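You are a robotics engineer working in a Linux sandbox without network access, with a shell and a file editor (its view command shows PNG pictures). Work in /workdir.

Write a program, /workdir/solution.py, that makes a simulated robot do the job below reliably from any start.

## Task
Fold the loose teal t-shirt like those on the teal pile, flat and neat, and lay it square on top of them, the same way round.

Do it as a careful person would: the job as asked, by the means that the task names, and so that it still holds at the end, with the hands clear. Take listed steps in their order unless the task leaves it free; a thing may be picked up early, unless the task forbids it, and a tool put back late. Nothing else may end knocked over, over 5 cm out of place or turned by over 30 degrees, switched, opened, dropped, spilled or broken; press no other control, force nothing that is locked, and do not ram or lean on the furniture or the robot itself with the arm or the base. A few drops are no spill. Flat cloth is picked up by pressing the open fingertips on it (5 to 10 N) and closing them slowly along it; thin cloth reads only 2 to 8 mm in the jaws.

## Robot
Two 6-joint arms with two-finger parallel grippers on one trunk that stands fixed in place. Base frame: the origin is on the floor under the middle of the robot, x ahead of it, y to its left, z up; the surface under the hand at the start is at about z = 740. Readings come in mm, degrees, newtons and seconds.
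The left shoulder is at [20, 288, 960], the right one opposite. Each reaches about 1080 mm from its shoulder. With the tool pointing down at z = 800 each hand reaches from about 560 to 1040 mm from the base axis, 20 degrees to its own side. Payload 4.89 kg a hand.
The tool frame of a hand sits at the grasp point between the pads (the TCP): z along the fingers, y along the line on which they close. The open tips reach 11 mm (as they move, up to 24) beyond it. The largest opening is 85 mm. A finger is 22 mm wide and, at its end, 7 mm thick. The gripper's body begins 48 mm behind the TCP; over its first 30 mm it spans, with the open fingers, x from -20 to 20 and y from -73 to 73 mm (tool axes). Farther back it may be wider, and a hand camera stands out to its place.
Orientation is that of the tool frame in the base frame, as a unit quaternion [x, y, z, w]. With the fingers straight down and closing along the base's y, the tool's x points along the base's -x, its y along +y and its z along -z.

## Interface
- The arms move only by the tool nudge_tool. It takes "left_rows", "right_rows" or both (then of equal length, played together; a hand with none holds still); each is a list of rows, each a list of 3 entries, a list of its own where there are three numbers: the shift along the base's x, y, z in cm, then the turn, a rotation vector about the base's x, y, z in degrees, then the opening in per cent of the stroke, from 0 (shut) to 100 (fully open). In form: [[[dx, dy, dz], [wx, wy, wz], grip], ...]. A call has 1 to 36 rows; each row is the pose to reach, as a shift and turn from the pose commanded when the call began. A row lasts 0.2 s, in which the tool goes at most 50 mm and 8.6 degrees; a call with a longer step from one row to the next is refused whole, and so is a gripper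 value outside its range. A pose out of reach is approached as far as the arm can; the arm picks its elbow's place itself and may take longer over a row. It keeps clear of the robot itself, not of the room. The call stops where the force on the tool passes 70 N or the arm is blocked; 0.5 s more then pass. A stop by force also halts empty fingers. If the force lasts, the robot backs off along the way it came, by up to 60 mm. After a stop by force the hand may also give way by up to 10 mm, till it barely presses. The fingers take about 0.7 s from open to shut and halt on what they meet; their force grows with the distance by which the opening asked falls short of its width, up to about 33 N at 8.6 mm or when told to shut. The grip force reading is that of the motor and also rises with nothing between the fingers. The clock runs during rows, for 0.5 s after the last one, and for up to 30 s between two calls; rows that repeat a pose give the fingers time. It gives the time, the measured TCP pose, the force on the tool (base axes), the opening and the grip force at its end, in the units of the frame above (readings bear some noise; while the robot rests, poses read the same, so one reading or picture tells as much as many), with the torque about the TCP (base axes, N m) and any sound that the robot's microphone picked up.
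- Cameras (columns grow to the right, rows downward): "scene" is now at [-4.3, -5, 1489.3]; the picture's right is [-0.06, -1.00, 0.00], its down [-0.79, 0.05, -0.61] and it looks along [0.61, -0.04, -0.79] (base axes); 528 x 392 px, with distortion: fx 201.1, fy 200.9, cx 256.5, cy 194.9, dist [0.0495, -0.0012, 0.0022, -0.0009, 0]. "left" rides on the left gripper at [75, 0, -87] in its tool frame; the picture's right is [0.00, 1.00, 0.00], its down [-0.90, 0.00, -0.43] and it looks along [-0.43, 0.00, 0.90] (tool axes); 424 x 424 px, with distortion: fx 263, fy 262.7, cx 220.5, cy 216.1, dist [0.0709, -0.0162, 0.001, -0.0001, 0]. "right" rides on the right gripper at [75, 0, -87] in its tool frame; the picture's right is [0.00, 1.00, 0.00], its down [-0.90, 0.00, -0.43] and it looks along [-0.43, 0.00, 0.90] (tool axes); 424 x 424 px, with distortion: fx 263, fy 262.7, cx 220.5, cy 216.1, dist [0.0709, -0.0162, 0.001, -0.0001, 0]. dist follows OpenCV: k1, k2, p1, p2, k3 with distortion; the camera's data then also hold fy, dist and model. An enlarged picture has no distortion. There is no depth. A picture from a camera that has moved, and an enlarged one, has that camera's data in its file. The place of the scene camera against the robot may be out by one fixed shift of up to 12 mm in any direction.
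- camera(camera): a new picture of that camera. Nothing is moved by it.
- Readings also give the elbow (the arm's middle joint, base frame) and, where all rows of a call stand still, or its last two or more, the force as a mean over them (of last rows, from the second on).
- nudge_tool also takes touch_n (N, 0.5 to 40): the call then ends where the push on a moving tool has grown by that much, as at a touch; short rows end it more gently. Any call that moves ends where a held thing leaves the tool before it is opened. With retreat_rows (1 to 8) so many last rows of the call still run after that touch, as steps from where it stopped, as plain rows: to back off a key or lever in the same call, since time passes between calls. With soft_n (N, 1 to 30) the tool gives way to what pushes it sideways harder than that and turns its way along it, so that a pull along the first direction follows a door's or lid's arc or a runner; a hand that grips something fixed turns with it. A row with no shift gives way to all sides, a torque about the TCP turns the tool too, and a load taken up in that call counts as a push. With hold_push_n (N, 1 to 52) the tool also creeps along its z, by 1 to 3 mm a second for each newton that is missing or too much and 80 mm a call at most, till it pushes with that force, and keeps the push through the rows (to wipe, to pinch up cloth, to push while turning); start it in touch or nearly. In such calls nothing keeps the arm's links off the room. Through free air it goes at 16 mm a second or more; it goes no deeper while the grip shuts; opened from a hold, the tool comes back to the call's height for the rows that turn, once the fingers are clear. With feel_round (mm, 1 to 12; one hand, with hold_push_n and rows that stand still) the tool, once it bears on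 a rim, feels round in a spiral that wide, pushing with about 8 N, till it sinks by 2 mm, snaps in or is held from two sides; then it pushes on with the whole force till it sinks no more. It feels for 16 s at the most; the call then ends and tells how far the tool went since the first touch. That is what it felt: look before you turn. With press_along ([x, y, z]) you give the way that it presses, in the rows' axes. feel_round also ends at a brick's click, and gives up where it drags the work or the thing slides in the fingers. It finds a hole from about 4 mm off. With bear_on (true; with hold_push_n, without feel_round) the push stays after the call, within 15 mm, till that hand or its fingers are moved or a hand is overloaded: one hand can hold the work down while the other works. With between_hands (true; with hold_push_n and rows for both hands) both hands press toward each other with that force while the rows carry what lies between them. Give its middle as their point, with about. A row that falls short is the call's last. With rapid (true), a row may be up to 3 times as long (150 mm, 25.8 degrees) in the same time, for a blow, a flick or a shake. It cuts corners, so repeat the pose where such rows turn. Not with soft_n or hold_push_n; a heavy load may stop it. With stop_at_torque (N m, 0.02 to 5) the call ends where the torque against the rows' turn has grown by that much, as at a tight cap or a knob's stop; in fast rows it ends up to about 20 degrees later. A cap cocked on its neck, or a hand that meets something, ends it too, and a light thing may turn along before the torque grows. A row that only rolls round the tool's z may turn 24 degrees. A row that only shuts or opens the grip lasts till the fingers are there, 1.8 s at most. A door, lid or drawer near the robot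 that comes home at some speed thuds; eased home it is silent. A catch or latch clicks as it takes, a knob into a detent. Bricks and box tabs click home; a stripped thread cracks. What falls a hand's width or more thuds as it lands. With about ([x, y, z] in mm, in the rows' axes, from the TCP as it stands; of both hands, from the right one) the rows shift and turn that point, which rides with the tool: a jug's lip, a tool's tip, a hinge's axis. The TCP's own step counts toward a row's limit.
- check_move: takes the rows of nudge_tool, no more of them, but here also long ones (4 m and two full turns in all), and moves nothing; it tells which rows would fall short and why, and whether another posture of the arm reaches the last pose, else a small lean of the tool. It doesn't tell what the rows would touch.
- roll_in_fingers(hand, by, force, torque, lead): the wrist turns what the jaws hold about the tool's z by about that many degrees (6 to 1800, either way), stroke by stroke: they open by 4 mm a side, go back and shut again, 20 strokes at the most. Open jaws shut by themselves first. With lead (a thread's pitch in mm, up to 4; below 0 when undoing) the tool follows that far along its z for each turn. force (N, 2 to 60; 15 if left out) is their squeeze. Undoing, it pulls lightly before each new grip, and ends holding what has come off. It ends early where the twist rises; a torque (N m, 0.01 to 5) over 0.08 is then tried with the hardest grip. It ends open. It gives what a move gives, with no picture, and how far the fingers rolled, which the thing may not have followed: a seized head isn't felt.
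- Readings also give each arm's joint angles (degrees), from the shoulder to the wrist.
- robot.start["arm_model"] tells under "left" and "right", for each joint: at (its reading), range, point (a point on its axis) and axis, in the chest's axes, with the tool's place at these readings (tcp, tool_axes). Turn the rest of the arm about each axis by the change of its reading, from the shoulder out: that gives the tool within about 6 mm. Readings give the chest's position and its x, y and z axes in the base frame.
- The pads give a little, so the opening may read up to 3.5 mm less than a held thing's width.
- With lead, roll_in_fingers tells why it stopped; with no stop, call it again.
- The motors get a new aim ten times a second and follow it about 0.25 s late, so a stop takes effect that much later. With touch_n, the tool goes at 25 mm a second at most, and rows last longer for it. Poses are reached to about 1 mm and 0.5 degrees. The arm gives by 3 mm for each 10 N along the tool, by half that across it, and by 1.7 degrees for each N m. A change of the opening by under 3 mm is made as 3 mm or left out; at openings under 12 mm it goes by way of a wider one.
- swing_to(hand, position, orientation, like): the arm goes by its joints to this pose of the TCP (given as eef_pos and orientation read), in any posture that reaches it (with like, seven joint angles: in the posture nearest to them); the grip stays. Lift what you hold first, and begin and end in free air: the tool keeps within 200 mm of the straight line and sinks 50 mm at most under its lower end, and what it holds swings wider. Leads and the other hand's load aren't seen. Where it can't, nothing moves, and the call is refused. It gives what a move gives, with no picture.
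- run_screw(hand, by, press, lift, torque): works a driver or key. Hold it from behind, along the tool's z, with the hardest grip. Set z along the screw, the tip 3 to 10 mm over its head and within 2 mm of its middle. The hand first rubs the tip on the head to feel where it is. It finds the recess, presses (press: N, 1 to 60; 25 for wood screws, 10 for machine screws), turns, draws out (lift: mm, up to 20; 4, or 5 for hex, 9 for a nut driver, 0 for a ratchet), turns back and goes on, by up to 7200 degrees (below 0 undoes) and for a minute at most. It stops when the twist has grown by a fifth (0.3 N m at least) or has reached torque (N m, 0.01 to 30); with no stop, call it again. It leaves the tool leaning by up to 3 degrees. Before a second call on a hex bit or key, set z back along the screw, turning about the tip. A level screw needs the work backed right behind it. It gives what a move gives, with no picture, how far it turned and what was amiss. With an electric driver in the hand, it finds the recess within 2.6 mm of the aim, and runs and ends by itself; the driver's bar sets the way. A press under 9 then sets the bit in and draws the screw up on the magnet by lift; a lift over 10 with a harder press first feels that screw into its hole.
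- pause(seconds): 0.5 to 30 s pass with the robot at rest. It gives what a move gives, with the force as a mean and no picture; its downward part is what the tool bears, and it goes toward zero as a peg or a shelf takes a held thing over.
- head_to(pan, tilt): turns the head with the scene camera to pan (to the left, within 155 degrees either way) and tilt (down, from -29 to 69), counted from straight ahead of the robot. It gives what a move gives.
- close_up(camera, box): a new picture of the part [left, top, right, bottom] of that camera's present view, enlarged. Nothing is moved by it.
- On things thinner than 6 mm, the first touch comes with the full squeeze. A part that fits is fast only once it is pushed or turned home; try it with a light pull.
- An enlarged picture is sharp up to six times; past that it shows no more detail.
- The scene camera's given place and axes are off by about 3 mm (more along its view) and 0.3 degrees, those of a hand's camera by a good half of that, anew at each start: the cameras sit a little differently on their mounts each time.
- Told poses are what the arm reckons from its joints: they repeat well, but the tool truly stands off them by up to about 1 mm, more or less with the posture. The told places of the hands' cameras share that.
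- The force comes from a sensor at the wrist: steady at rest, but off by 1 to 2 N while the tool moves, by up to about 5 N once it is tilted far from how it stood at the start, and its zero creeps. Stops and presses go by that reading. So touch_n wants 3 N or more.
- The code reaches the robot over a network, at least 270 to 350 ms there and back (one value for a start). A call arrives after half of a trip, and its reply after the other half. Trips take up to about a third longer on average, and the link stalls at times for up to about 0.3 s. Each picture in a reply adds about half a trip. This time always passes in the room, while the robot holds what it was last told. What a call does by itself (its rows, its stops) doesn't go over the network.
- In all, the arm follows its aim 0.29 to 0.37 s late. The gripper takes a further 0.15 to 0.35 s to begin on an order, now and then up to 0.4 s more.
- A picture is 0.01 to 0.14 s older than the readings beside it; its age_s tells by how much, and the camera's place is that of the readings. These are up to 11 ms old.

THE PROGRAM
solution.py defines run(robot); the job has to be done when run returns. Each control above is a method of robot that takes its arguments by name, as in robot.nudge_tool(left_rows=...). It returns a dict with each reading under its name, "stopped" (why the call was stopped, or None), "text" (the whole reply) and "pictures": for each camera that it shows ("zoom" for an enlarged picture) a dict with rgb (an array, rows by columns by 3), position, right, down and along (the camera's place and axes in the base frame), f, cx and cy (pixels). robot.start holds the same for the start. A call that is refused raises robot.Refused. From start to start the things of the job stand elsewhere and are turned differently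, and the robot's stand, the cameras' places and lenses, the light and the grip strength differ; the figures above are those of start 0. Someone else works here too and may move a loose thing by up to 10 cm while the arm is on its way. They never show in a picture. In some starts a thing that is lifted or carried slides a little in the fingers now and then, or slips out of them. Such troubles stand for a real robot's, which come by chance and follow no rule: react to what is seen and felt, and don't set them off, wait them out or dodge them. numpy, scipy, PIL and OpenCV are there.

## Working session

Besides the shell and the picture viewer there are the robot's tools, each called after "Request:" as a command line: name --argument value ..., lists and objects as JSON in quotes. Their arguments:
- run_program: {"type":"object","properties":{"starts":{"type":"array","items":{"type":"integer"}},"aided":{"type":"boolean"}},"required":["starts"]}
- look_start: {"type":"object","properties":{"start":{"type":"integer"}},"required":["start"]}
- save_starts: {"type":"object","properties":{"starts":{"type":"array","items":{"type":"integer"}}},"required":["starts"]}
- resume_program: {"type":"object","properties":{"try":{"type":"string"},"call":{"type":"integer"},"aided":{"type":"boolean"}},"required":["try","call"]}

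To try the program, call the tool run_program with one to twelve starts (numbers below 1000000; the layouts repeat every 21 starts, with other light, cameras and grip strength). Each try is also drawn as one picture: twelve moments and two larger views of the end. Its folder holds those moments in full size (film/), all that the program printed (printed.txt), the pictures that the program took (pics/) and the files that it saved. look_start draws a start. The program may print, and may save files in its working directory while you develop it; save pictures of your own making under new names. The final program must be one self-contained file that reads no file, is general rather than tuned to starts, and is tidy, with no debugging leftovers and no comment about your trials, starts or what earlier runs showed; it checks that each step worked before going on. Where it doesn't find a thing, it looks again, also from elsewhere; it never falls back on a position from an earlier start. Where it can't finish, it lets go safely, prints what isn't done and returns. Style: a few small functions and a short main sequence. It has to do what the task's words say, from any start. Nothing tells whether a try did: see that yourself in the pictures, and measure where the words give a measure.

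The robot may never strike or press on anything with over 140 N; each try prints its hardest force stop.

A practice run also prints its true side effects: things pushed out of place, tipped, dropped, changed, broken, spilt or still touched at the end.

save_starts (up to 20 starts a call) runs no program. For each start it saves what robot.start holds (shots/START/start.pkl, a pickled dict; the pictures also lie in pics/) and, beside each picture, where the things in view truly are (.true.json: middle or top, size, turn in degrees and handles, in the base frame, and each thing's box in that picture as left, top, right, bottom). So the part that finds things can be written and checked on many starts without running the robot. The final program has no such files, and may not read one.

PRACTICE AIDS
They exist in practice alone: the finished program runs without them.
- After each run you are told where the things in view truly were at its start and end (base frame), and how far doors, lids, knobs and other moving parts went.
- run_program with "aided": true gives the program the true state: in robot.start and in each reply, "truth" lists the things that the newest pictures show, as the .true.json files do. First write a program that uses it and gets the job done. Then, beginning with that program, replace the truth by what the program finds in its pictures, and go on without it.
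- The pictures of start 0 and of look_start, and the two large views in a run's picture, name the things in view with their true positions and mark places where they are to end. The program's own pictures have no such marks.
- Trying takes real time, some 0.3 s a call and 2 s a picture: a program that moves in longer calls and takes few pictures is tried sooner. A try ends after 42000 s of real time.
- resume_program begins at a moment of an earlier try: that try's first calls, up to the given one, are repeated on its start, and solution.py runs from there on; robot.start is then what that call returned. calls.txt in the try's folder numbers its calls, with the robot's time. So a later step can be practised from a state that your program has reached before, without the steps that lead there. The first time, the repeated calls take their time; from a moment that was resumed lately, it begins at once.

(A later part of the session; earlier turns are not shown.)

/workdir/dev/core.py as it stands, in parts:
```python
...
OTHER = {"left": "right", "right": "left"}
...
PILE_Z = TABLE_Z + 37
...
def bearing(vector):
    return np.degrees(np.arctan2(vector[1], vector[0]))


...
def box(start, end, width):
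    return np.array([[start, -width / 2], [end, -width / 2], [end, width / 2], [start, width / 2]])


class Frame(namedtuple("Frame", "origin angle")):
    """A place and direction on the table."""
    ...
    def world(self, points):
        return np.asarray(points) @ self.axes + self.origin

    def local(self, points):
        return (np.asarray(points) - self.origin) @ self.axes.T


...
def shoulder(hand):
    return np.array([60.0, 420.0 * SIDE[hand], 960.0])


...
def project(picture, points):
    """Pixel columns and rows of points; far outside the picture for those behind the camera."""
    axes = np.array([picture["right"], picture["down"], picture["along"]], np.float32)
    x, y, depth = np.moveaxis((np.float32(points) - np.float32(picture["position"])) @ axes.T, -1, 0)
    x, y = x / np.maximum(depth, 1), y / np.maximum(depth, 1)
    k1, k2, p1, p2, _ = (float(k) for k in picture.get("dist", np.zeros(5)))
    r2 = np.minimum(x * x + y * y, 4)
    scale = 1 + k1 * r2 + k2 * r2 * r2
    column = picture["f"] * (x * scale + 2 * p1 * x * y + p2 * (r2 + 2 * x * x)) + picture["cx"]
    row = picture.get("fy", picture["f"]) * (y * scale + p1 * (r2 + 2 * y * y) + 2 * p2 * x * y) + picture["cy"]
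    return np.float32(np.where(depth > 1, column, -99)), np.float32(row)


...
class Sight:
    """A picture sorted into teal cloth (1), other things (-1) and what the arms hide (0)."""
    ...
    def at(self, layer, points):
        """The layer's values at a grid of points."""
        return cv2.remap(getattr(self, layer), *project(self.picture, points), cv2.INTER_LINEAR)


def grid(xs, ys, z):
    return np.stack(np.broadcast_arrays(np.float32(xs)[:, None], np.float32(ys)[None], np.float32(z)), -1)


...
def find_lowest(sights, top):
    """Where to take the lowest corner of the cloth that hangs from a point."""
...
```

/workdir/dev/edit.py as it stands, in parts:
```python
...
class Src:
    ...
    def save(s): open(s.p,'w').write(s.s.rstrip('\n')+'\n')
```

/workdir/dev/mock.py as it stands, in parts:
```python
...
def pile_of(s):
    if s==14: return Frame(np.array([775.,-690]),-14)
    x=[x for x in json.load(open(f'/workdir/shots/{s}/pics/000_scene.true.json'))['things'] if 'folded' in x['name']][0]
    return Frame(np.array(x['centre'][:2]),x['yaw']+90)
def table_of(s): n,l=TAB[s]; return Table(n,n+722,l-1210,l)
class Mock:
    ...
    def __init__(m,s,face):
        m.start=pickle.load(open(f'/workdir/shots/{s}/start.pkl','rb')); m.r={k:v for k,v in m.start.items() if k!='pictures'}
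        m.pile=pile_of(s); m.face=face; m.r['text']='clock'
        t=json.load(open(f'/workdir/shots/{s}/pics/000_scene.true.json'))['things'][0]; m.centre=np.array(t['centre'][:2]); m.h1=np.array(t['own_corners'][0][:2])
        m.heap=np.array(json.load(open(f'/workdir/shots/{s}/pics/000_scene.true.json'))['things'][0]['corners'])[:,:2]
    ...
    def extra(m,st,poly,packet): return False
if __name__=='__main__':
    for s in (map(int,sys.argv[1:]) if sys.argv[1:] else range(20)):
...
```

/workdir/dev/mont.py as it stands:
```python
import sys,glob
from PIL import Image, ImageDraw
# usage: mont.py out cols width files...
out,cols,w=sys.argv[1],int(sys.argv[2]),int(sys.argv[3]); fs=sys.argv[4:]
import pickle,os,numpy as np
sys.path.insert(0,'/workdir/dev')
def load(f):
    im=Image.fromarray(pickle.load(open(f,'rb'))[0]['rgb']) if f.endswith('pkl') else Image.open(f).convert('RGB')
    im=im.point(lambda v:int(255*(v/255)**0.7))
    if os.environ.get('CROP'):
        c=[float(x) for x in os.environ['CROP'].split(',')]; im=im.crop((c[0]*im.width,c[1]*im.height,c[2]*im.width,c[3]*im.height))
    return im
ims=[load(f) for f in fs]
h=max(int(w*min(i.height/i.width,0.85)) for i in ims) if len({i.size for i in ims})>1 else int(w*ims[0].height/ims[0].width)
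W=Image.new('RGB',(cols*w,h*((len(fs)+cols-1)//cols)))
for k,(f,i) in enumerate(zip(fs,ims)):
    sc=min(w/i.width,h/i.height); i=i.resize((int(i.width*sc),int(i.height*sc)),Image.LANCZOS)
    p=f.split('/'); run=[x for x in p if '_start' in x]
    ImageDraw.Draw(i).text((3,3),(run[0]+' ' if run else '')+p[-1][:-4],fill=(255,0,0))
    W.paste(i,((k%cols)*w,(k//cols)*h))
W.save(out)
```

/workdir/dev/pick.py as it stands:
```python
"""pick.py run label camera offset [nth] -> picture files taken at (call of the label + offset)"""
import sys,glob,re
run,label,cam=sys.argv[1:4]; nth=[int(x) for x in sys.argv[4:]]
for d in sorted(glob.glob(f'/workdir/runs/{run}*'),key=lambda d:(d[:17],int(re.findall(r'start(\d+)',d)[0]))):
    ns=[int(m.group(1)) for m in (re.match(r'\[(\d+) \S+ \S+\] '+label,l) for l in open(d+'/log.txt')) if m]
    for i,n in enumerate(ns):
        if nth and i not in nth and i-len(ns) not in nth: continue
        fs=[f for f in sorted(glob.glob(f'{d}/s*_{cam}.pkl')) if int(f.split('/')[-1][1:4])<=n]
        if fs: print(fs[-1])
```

View /tmp/a.png

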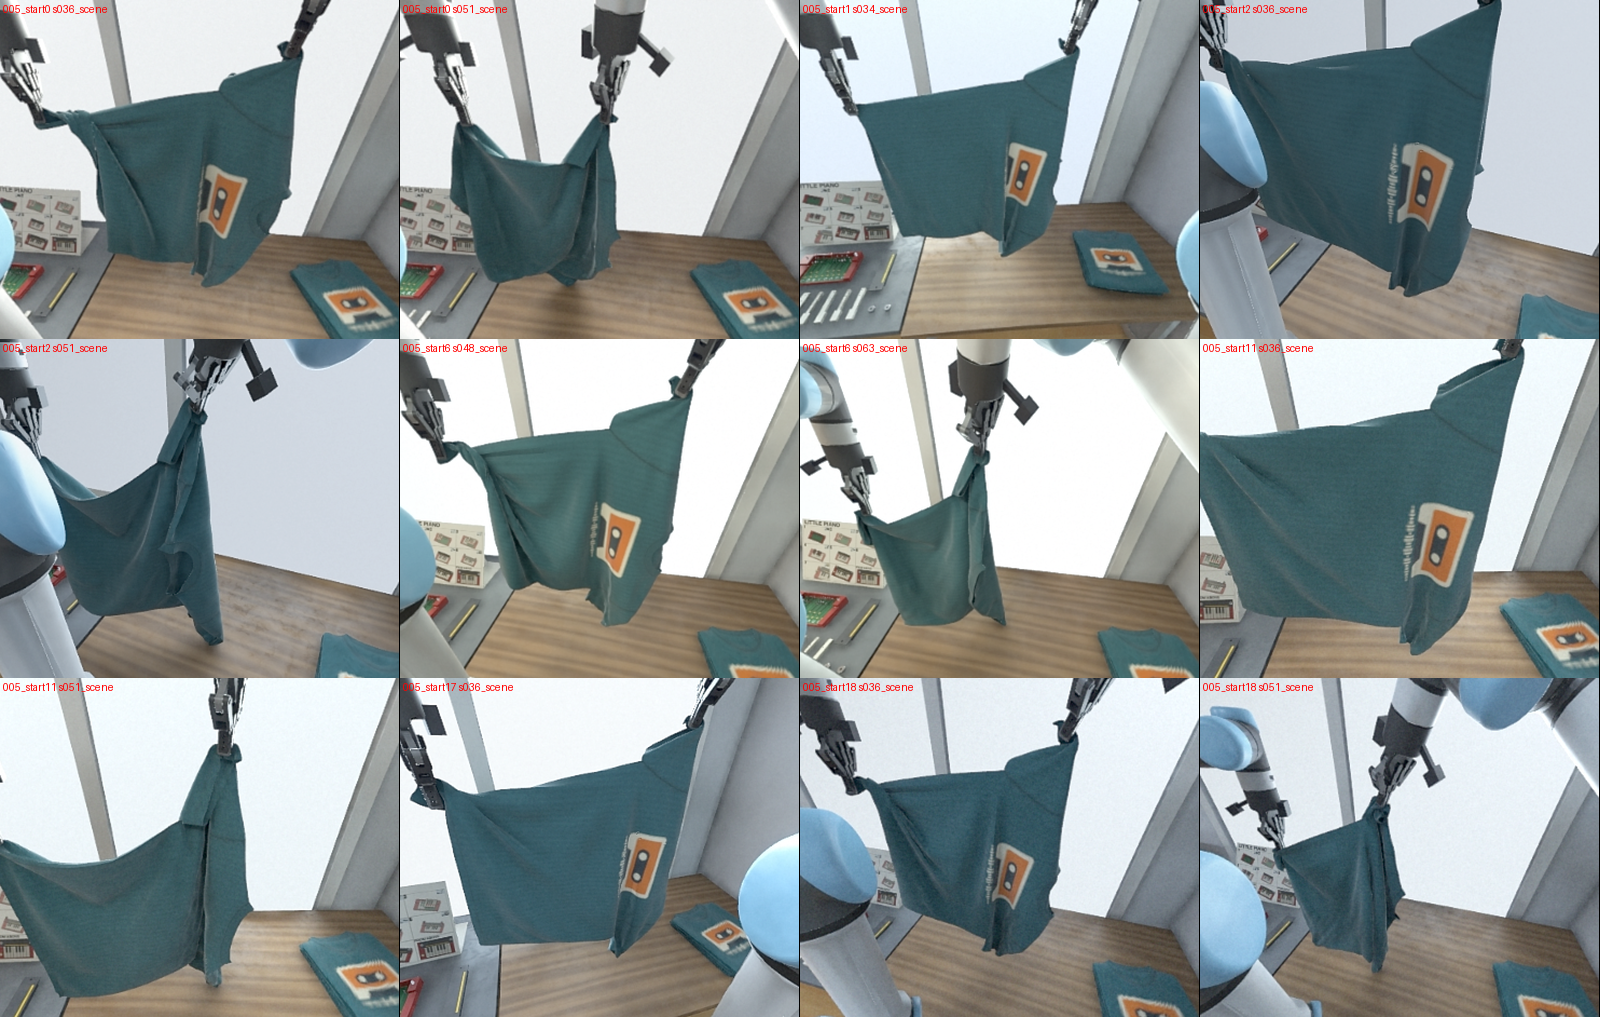

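View /tmp/b.png

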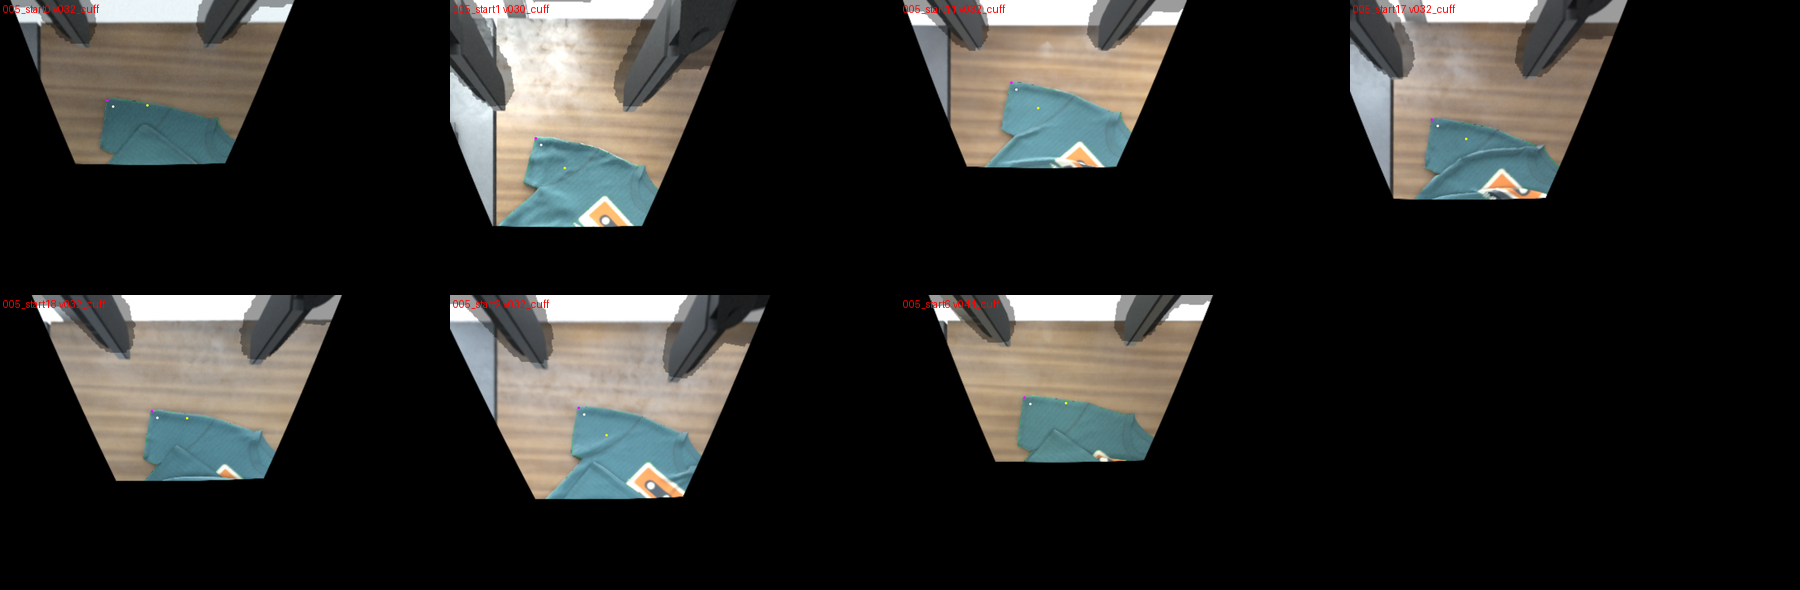

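```bash
cd /workdir; CROP=0,.1,.8,.95 python dev/mont.py /tmp/a.png 3 620 runs/005_start{1,11,17}/v*_one_side.png runs/005_start{0,1,17}/v*both*.png;  python dev/mont.py /tmp/b.png 5 330 $(python dev/pick.py 005 took left 0 1 -1| uniq | grep -v s00[68]) $(python dev/pick.py 005 took right 0)
```

```text
(no output)
```

View /tmp/a.png

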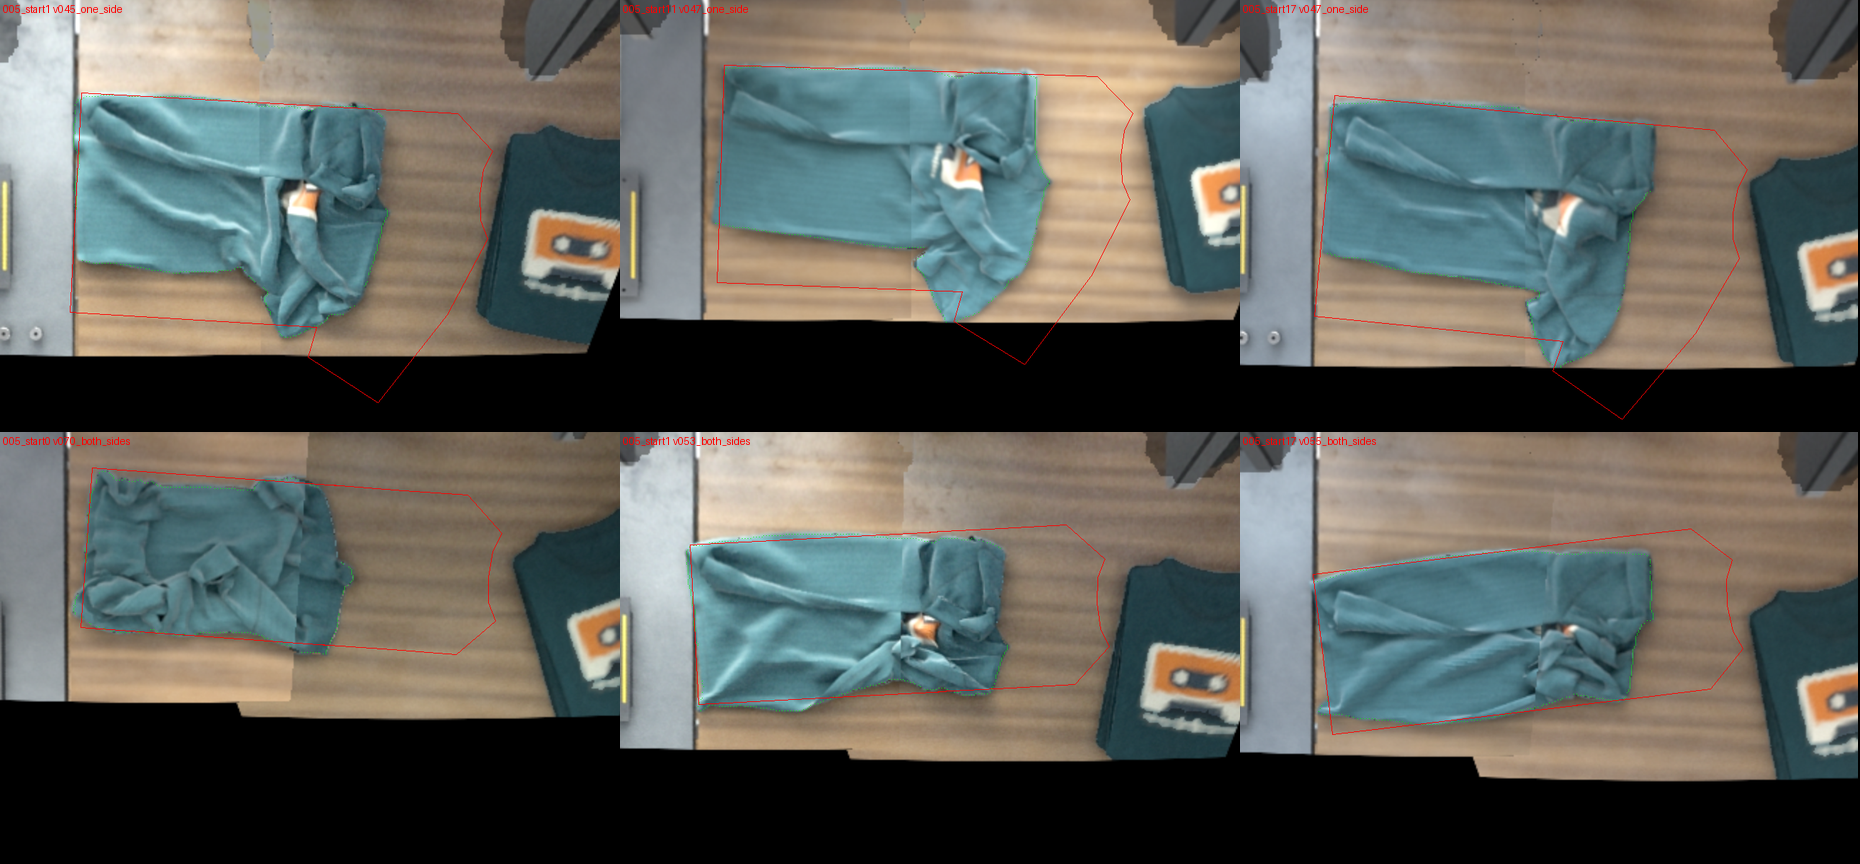

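View /tmp/b.png

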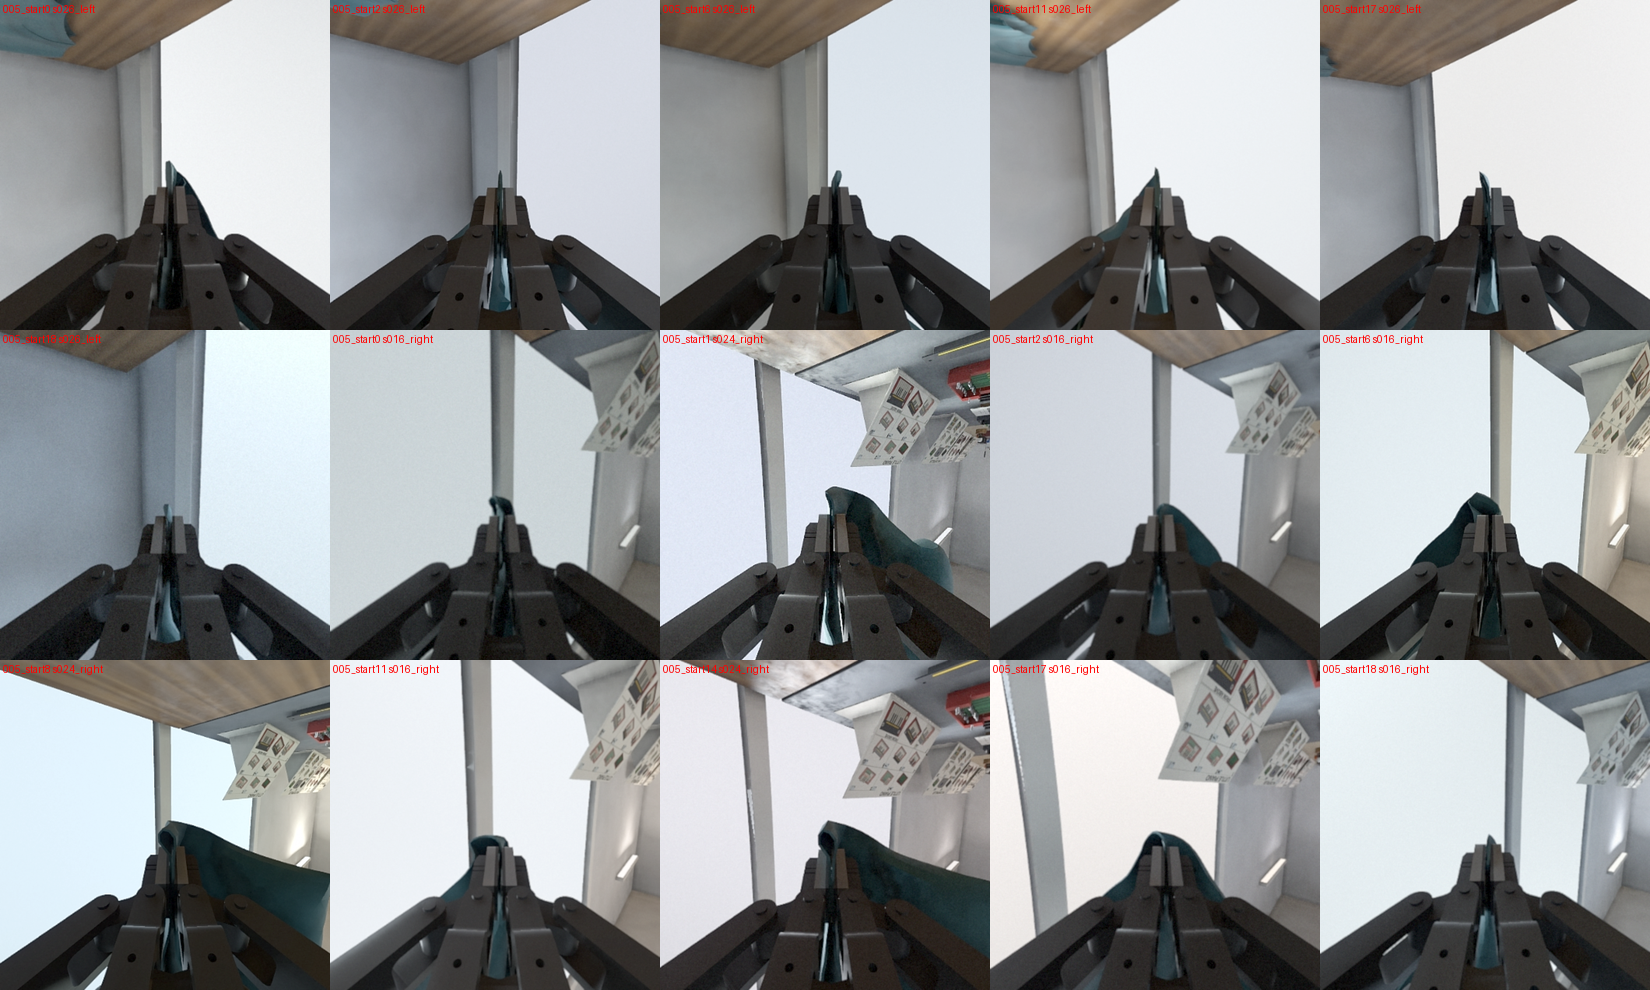

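```bash
cd /workdir/dev; cat > topv.py <<'E'
"""topv.py out z cx cy half res cols files(pkl, '+' joins)... : metric top views with a 50mm grid"""
import sys,pickle,numpy as np,cv2,core,geo
def view(fs,z,cx,cy,hx,hy,res):
    xs,ys=np.arange(cx+hx,cx-hx,-res),np.arange(cy+hy,cy-hy,-res); P=core.grid(xs,ys,z); best=np.full(P.shape[:2],1e12); im=np.zeros(P.shape,np.uint8)
    for f in fs:
        p,poses,tab,truth=pickle.load(open(f,'rb')); u,v=core.project(p,P); h,w=p['rgb'].shape[:2]
        d=((P-p['position'])**2).sum(-1); d[(u<0)|(v<0)|(u>w-1)|(v>h-1)]=2e12
        m=d<best; im[m]=cv2.remap(p['rgb'],u,v,cv2.INTER_CUBIC)[m]; best=np.minimum(best,d)
    im=np.uint8(255*(im/255)**.7)
    px=lambda x,y:(int(round((cy+hy-y)/res)),int(round((cx+hx-x)/res)))
    for x in range(0,1400,50):
        for y in range(-1100,800,50): cv2.circle(im,px(x,y),1,(255,255,255),-1)
        if x%100==0: cv2.putText(im,str(x),(2,px(x,0)[1]+4),0,.4,(255,255,0))
    for y in range(-1100,800,100): cv2.putText(im,str(y),(px(0,y)[0]-12,10),0,.4,(255,255,0))
    for t in truth or []:
        if 'loose' in t['name']:
            for c in t['own_corners']+[t['neck']]: cv2.circle(im,px(*c[:2]),3,(255,0,255),-1)
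    cv2.putText(im,'/'.join(fs[0].split('/')[-2:])[:-4],(30,im.shape[0]-5),0,.45,(255,0,0))
    return im
if __name__=='__main__':
    out=sys.argv[1]; z,cx,cy,hx,hy,res,cols=map(float,sys.argv[2:9]); cols=int(cols); ims=[]
    for f in sys.argv[9:]:
        fs=f.split('+'); c=(cx,cy)
        if cx==0: c=[t for t in pickle.load(open(fs[-1],'rb'))[3] if 'loose' in t['name']][0]['centre'][:2]
        ims.append(view(fs,z,*c,hx,hy,res))
    ims+=[ims[0]*0]*(-len(ims)%cols)
    geo.save(out,np.vstack([np.hstack(ims[i:i+cols]) for i in range(0,len(ims),cols)]))
E
python topv.py /tmp/a.png 744 570 -30 210 290 0.65 2 ../runs/005_start1/s030_right.pkl; python topv.py /tmp/b.png 744 570 130 210 290 0.65 2 ../runs/005_start2/s032_right.pkl; python - <<'E'
import cv2,numpy as np,pickle,glob,core
a,b=cv2.imread('/tmp/a.png'),cv2.imread('/tmp/b.png'); w=a.shape[1]//2; cv2.imwrite('/tmp/a.png',np.hstack([a[:,:w],b[:,:w]]))
D=[]
for f in glob.glob('../runs/005*/s*_*.pkl'):
    for t in pickle.load(open(f,'rb'))[3] or []:
        if 'loose' in t['name']:
            P=np.array(t['own_corners']+[t['neck']]); D.append(np.linalg.norm(P[:,None]-P,axis=-1)); last=t
print(np.percentile(D,97,axis=0).round()); print(np.max(D,0).round()); print(last)
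print([t for t in pickle.load(open('../runs/005_start1/s003_right.pkl','rb'))[3]])
E
```

```text
[[  0. 402. 750. 547. 637.]
 [402.   0. 518. 642. 581.]
 [750. 518.   0. 676. 347.]
 [547. 642. 676.   0. 379.]
 [637. 581. 347. 379.   0.]]
[[  0. 440. 754. 551. 668.]
 [440.   0. 544. 733. 586.]
 [754. 544.   0. 690. 361.]
 [551. 733. 690.   0. 384.]
 [668. 586. 361. 384.   0.]]
{'name': 'loose teal t-shirt', 'centre': [519.0, -47.0, 781.0], 'corners': [[402.0, 40.0, 752.0], [468.0, -149.0, 770.0], [651.0, -97.0, 742.0], [565.0, 64.0, 747.0]], 'top_z': 881.0, 'own_corners': [[406.0, 40.0, 742.0], [526.0, -30.0, 741.0], [412.0, -90.0, 743.0], [481.0, 51.0, 741.0]], 'lies_open': 0.13, 'neck': [648.0, -103.0, 749.0]}
[{'name': 'loose teal t-shirt', 'centre': [648.0, -296.0, 781.0], 'corners': [[508.0, -255.0, 752.0], [635.0, -409.0, 769.0], [789.0, -296.0, 742.0], [652.0, -176.0, 747.0]], 'top_z': 881.0, 'own_corners': [[511.0, -254.0, 742.0], [648.0, -277.0, 741.0], [563.0, -374.0, 743.0], [577.0, -218.0, 741.0]], 'lies_open': 0.13, 'neck': [788.0, -303.0, 749.0]}]
```

View /tmp/a.png

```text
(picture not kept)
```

```bash
cd /workdir
grep "  \. " runs/005_start1/log.txt | cut -c1-200 | sed -n 3,14p; grep "  \. " runs/005_start1/log.txt | cut -c1-250 | tail -6;  grep "!!" runs/005_start*/log.txt | sed 's/.*!!//' | cut -c1-200 | sort | uniq -c | sort -rn | head -8; cd runs; python ../dev/mont.py /tmp/a.png 6 300 005_start1/s0{10,11,13,18,19,21}_*.pkl 005_start9/s0{12,13,15,20,21,23}_*.pkl 005_start8/s0{10,11,13,18,19,21}_*.pkl; cd ../dev; python - <<'E'
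from mock import *
for s in range(20):
    p=pile_of(s); t=table_of(s); c=p.world([[-180,125],[0,125],[180,125],[-180,-125]])
    print(s,t.near,t.left,p.origin,p.angle,'edge',p.world(box(-186,186,286))[:,1].max().round(),'NL,ML,FL,NR',np.linalg.norm(c-[60,420],axis=1).round(),'tangent-angle',round(bearing(c[0]-[60,420])+90-p.angle))
E
```

```text
[7 10s 53]   . l[527, -270, 764, 0, 0, 13] w50.1 F[-0.4, -0.4, 0.6] r[431, -400, 1151, 0, 0, 0] w85.1 F[0.0, 0.1, 0.0]
[8 13s 167]   . l[528, -272, 766, 0, -1, 13] w5.6 F[0.2, -2.4, 7.0] r[431, -400, 1151, 0, 0, 0] w85.1 F[-0.1, 0.1, -0.1]
[9 21s 476]   . l[599, 1, 1719, 80, -41, -27] w4.8 F[1.0, 2.0, 1.3] r[625, -239, 963, 22, 65, 71] w85.1 F[0.4, -1.8, -0.3]
[12 24s 578]   . l[599, 2, 1719, 80, -42, -27] w4.8 F[0.9, 2.2, 1.1] r[584, -157, 1031, 49, 57, 50] w85.1 F[0.4, -0.5, -0.3]
[14 26s 661]   . l[599, 2, 1719, 80, -42, -27] w4.8 F[0.5, 2.1, 0.4] r[624, -123, 1017, 48, 58, 50] w85.1 F[-0.1, -1.1, -0.6]
[15 29s 728]   . l[599, 2, 1719, 80, -41, -27] w4.8 F[0.5, 2.0, 0.3] r[624, -123, 1016, 48, 58, 50] w0.0 F[0.1, -1.1, -0.3]
[16 30s 793]   . l[599, 2, 1718, 80, -42, -27] w4.8 F[0.9, 1.9, 0.9] r[527, -239, 1017, 48, 57, 50] w84.8 F[0.9, -0.3, -0.9]
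[17 34s 930]   . l[600, 0, 1724, 79, -42, -28] w4.8 F[0.8, 1.9, 0.8] r[630, -355, 1017, 20, 74, 71] w84.8 F[0.6, -1.7, -0.2]
[20 37s 1094]   . l[600, 0, 1723, 79, -42, -28] w4.8 F[0.7, 2.0, 0.3] r[575, -154, 1032, 48, 57, 50] w84.8 F[-0.2, -0.9, -0.2]
[22 40s 1182]   . l[600, 0, 1724, 79, -42, -28] w4.8 F[0.9, 2.0, 0.2] r[647, -92, 1031, 48, 57, 50] w84.8 F[-0.6, -0.5, -0.4]
[23 43s 1293]   . l[600, 0, 1724, 79, -42, -28] w4.8 F[1.0, 2.3, 0.5] r[647, -92, 1031, 49, 57, 50] w2.5 F[-0.4, -0.5, -0.2]
[25 47s 1467]   . l[700, 312, 1370, 19, -23, -50] w4.8 F[0.3, -0.1, 0.0] r[699, -373, 1369, 19, 23, 50] w2.5 F[-0.2, 0.7, -1.0]
[43 89s 3142]   . l[629, 165, 1200, 1, 0, 0] w84.8 F[0.1, -0.6, 0.1] r[629, -280, 1200, 1, 0, 0] w84.8 F[-0.3, -0.6, -0.3]
[46 94s 3169]   . l[625, 240, 766, 0, 0, -48] w44.8 F[-0.6, -0.7, 0.1] r[496, -114, 766, 0, 0, -8] w44.8 F[0.2, 0.4, 1.0]
[47 102s 3429]   . l[626, 240, 766, 0, 0, -48] w2.8 F[-0.3, -0.4, 8.9] r[497, -114, 766, 0, 0, -8] w3.9 F[-1.2, 1.6, 7.2]
[48 106s 3607]   . l[596, 242, 777, 0, 0, -70] w2.5 F[-0.1, -0.8, 0.1] r[688, -124, 780, 0, 0, 70] w3.9 F[-1.9, 0.3, 5.7]
[50 110s 3732]   . l[597, 242, 777, 0, 0, -70] w35.6 F[-0.4, -0.4, 0.1] r[688, -124, 782, 0, 0, 70] w34.7 F[0.2, 0.4, 1.5]
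[51 114s 3800]   . l[686, 130, 1200, 2, -1, 0] w84.8 F[-0.2, -0.7, 0.0] r[675, -322, 1196, 1, 0, 0] w85.1 F[0.1, -0.1, 0.0]
      1  stops so far: 1, the hardest at 79 N stopped in row 24 (left hand): the force on the tool passed its limit at 79 N (the readings are from after the stop); the commanded pose is now the measured one
      1  stopped in row 4 (right hand): the held thing left the tool; the commanded pose is now the measured one
0 185 450 [ 542. -496.] 18.0 edge -303.0 NL,ML,FL,NR [ 895.  912.  963. 1145.] tangent-angle 0
1 380 270 [ 649. -605.] -9.0 edge -435.0 NL,ML,FL,NR [ 974. 1088. 1218. 1187.] tangent-angle 35
2 280 565 [ 541. -251.] -4.0 edge -95.0 NL,ML,FL,NR [617. 734. 872. 836.] tangent-angle 34
3 290 520 [ 609. -361.] 19.0 edge -165.0 NL,ML,FL,NR [ 797.  835.  909. 1046.] tangent-angle 6
4 232 462 [ 515. -434.] 22.0 edge -232.0 NL,ML,FL,NR [ 841.  843.  883. 1090.] tangent-angle -5
5 236 472 [ 581. -515.] -5.0 edge -356.0 NL,ML,FL,NR [ 869.  969. 1090. 1095.] tangent-angle 29
6 195 515 [ 424. -448.] 7.0 edge -283.0 NL,ML,FL,NR [ 785.  822.  894. 1034.] tangent-angle 6
7 228 420 [ 520. -423.] -10.0 edge -250.0 NL,ML,FL,NR [753. 866. 999. 971.] tangent-angle 34
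8 470 475 [ 749. -502.] 15.0 edge -316.0 NL,ML,FL,NR [ 976. 1036. 1122. 1219.] tangent-angle 15
9 485 360 [ 811. -473.] -5.0 edge -314.0 NL,ML,FL,NR [ 952. 1082. 1225. 1148.] tangent-angle 43
10 335 305 [ 658. -656.] 8.0 edge -489.0 NL,ML,FL,NR [1057. 1115. 1198. 1301.] tangent-angle 14
11 183 382 [ 561. -574.] 11.0 edge -398.0 NL,ML,FL,NR [ 954.  993. 1062. 1203.] tangent-angle 7
12 232 412 [ 535. -456.] 2.0 edge -307.0 NL,ML,FL,NR [ 811.  886.  989. 1051.] tangent-angle 19
13 425 522 [ 706. -382.] 10.0 edge -209.0 NL,ML,FL,NR [ 839.  922. 1031. 1075.] tangent-angle 22
14 432 225 [ 775. -690.] -14 edge -506.0 NL,ML,FL,NR [1104. 1238. 1383. 1293.] tangent-angle 45
15 230 530 [ 600. -364.] -12.0 edge -185.0 NL,ML,FL,NR [ 736.  871. 1020.  932.] tangent-angle 44
16 432 503 [ 706. -456.] 14.0 edge -272.0 NL,ML,FL,NR [ 912.  974. 1063. 1155.] tangent-angle 15
17 280 160 [ 531. -759.] 12.0 edge -580.0 NL,ML,FL,NR [1127. 1147. 1194. 1377.] tangent-angle 2
18 230 612 [ 489. -365.] 6.0 edge -203.0 NL,ML,FL,NR [720. 781. 875. 965.] tangent-angle 13
19 280 573 [ 545. -379.] -3.0 edge -226.0 NL,ML,FL,NR [734. 834. 958. 962.] tangent-angle 28
```

View /tmp/a.png

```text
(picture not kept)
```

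```bash
cd /workdir/dev; cat > t3.py <<'E'
import core,pickle,glob,re,devrun
from core import *
def hull(sights,top):
    offsets, heights = np.arange(-150, 151, 5), np.arange(PILE_Z + 20, top[2] - 250, 5)
    points = np.array([grid(top[0] + offsets, top[1] + offsets, z) for z in heights])
    votes = np.array([sight.at("cloth", points.reshape(len(heights), -1, 3)) for sight in sights])
    return points,votes
for d in sorted(glob.glob('../runs/005*')):
    fs=sorted(glob.glob(d+'/s*_*.pkl')); L=open(d+'/log.txt').read()
    for n in re.findall(r'\[(\d+) \S+ \S+\] lowest',L):
        n=int(n); F=[f for f in fs if int(f.split('/')[-1][1:4])<=n][-3:]
        D=[pickle.load(open(f,'rb')) for f in F]; S=[Sight(p[0],p[1]) for p in D]
        hand=F[-1][:-4].split('_')[-1]; top=D[-1][1][OTHER[hand]]
        t=[t for t in D[-1][3] if 'loose' in t['name']][0]; c=np.array(min(t['own_corners'],key=lambda c:c[2]))
        fr=Frame(c[:2],D[-1][1][hand][5]); loc=lambda p:np.r_[fr.local(p[:2]),p[2]-c[2]].round().astype(int)
        print(d[-7:],n,'OK ' if f'[{n+3} ' in L and re.search(r'\[%d \S+ \S+\] took'%(n+3),L) else 'BAD',np.argmin([c[2] for c in t['own_corners']]),int(top[2]-c[2]),*[loc(find_lowest(x,top)) for x in (S[:2],S[1:],S,S[::2])])
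E
python t3.py
```

```text
_start0 13 OK  2 647 [ -2 -32  29] [-22 -22  14] [ -2 -31  29] [  3 -35  29]
_start0 23 OK  0 756 [ 1 11 44] [-12   3  35] [ 0 11 44] [ 5 14 44]
_start1 13 BAD 2 723 [15 11 36] [-63   2  22] [15 11 36] [38  2 31]
_start1 21 OK  2 723 [14 22 32] [-26   7  31] [11 21 31] [31  0 31]
start11 13 OK  2 652 [ 21 -17  22] [-17 -24  14] [ 20 -17  23] [ 32 -23  18]
start11 23 OK  0 742 [-17   8  35] [-14  -3  30] [-23   0  40] [-21   0  45]
start14 13 BAD 2 706 [12 14 42] [-64  11  28] [ 7 10 37] [46  4 37]
start14 21 OK  2 707 [32 33 39] [-10  10  34] [20 23 38] [34 -2 34]
start17 13 OK  2 653 [  0 -27  21] [-24 -22  16] [  1 -25  21] [  5 -26  21]
start17 23 OK  0 749 [ 6 -3 32] [-1 -3 32] [ 3 -4 32] [ 6 -4 32]
start18 13 OK  2 657 [ 12 -25  21] [ -2 -23  14] [ 11 -26  18] [ 16 -29  18]
start18 23 OK  0 708 [ 7  8 47] [-1  0 27] [ 6  7 47] [12 12 46]
_start2 13 OK  2 654 [ -2 -23  20] [-27 -22  14] [ -1 -22  20] [ 10 -24  19]
_start2 23 OK  0 726 [ 6  3 40] [-10   0  30] [ 5  3 40] [15  5 39]
_start6 13 OK  2 661 [  2 -29  38] [-18 -21  17] [  2 -28  38] [ 20 -37  28]
_start6 23 OK  0 752 [11  2 41] [-4  0 32] [12  2 36] [16  7 41]
_start6 35 OK  2 713 [ 34 -46  32] [-12 -46  27] [ 27 -29  32] [ 42 -22  32]
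_start8 13 BAD 2 700 [-1  8 32] [-72   7  22] [-1  8 32] [26  2 32]
_start8 21 OK  2 699 [16 16 32] [-24   7  32] [14 14 32] [35  1 32]
_start9 15 BAD 3 617 [  1 -10  37] [-12  -1  27] [ 4 -5 32] [15 -9 32]
_start9 23 BAD 3 619 [ 7 -7 36] [-16  -5  30] [ 7 -7 35] [ 18 -11  31]
_start9 31 BAD 3 619 [  6 -12  36] [-13  -6  30] [  6 -11  35] [ 17 -16  35]
_start9 39 BAD 3 619 [  3 -13  35] [-12  -6  30] [  4 -11  35] [ 16 -17  35]
```

```bash
cd /workdir/dev; cat > t4.py <<'E'
from topv import *
import glob,re
ims=[]
for s in (0,1,2,8,9,14,17,18):
    d=f'../runs/005_start{s}'; f=d+'/s006_left.pkl'
    t=[t for t in pickle.load(open(f,'rb'))[3] if 'loose' in t['name']][0]; c=np.array(t['own_corners'][0][:2])+[35,-35]
    im=view([f],745,*c,75,115,.5)
    p=eval(re.search(r'l(\[\d+, -?\d+, 76\d.*?\])',open(d+'/log.txt').read()).group(1))
    P=core.Frame(np.array(p[:2]),p[5]).world(core.box(-11,11,50)); cv2.polylines(im,[np.int32((c+[75,115]-P)[:,::-1]/.5)],True,(255,255,0))
    ims.append(im)
geo.save('/tmp/a.png',np.vstack([np.hstack(ims[i:i+4]) for i in (0,4)]))
E
python t4.py
```

```text
(no output)
```

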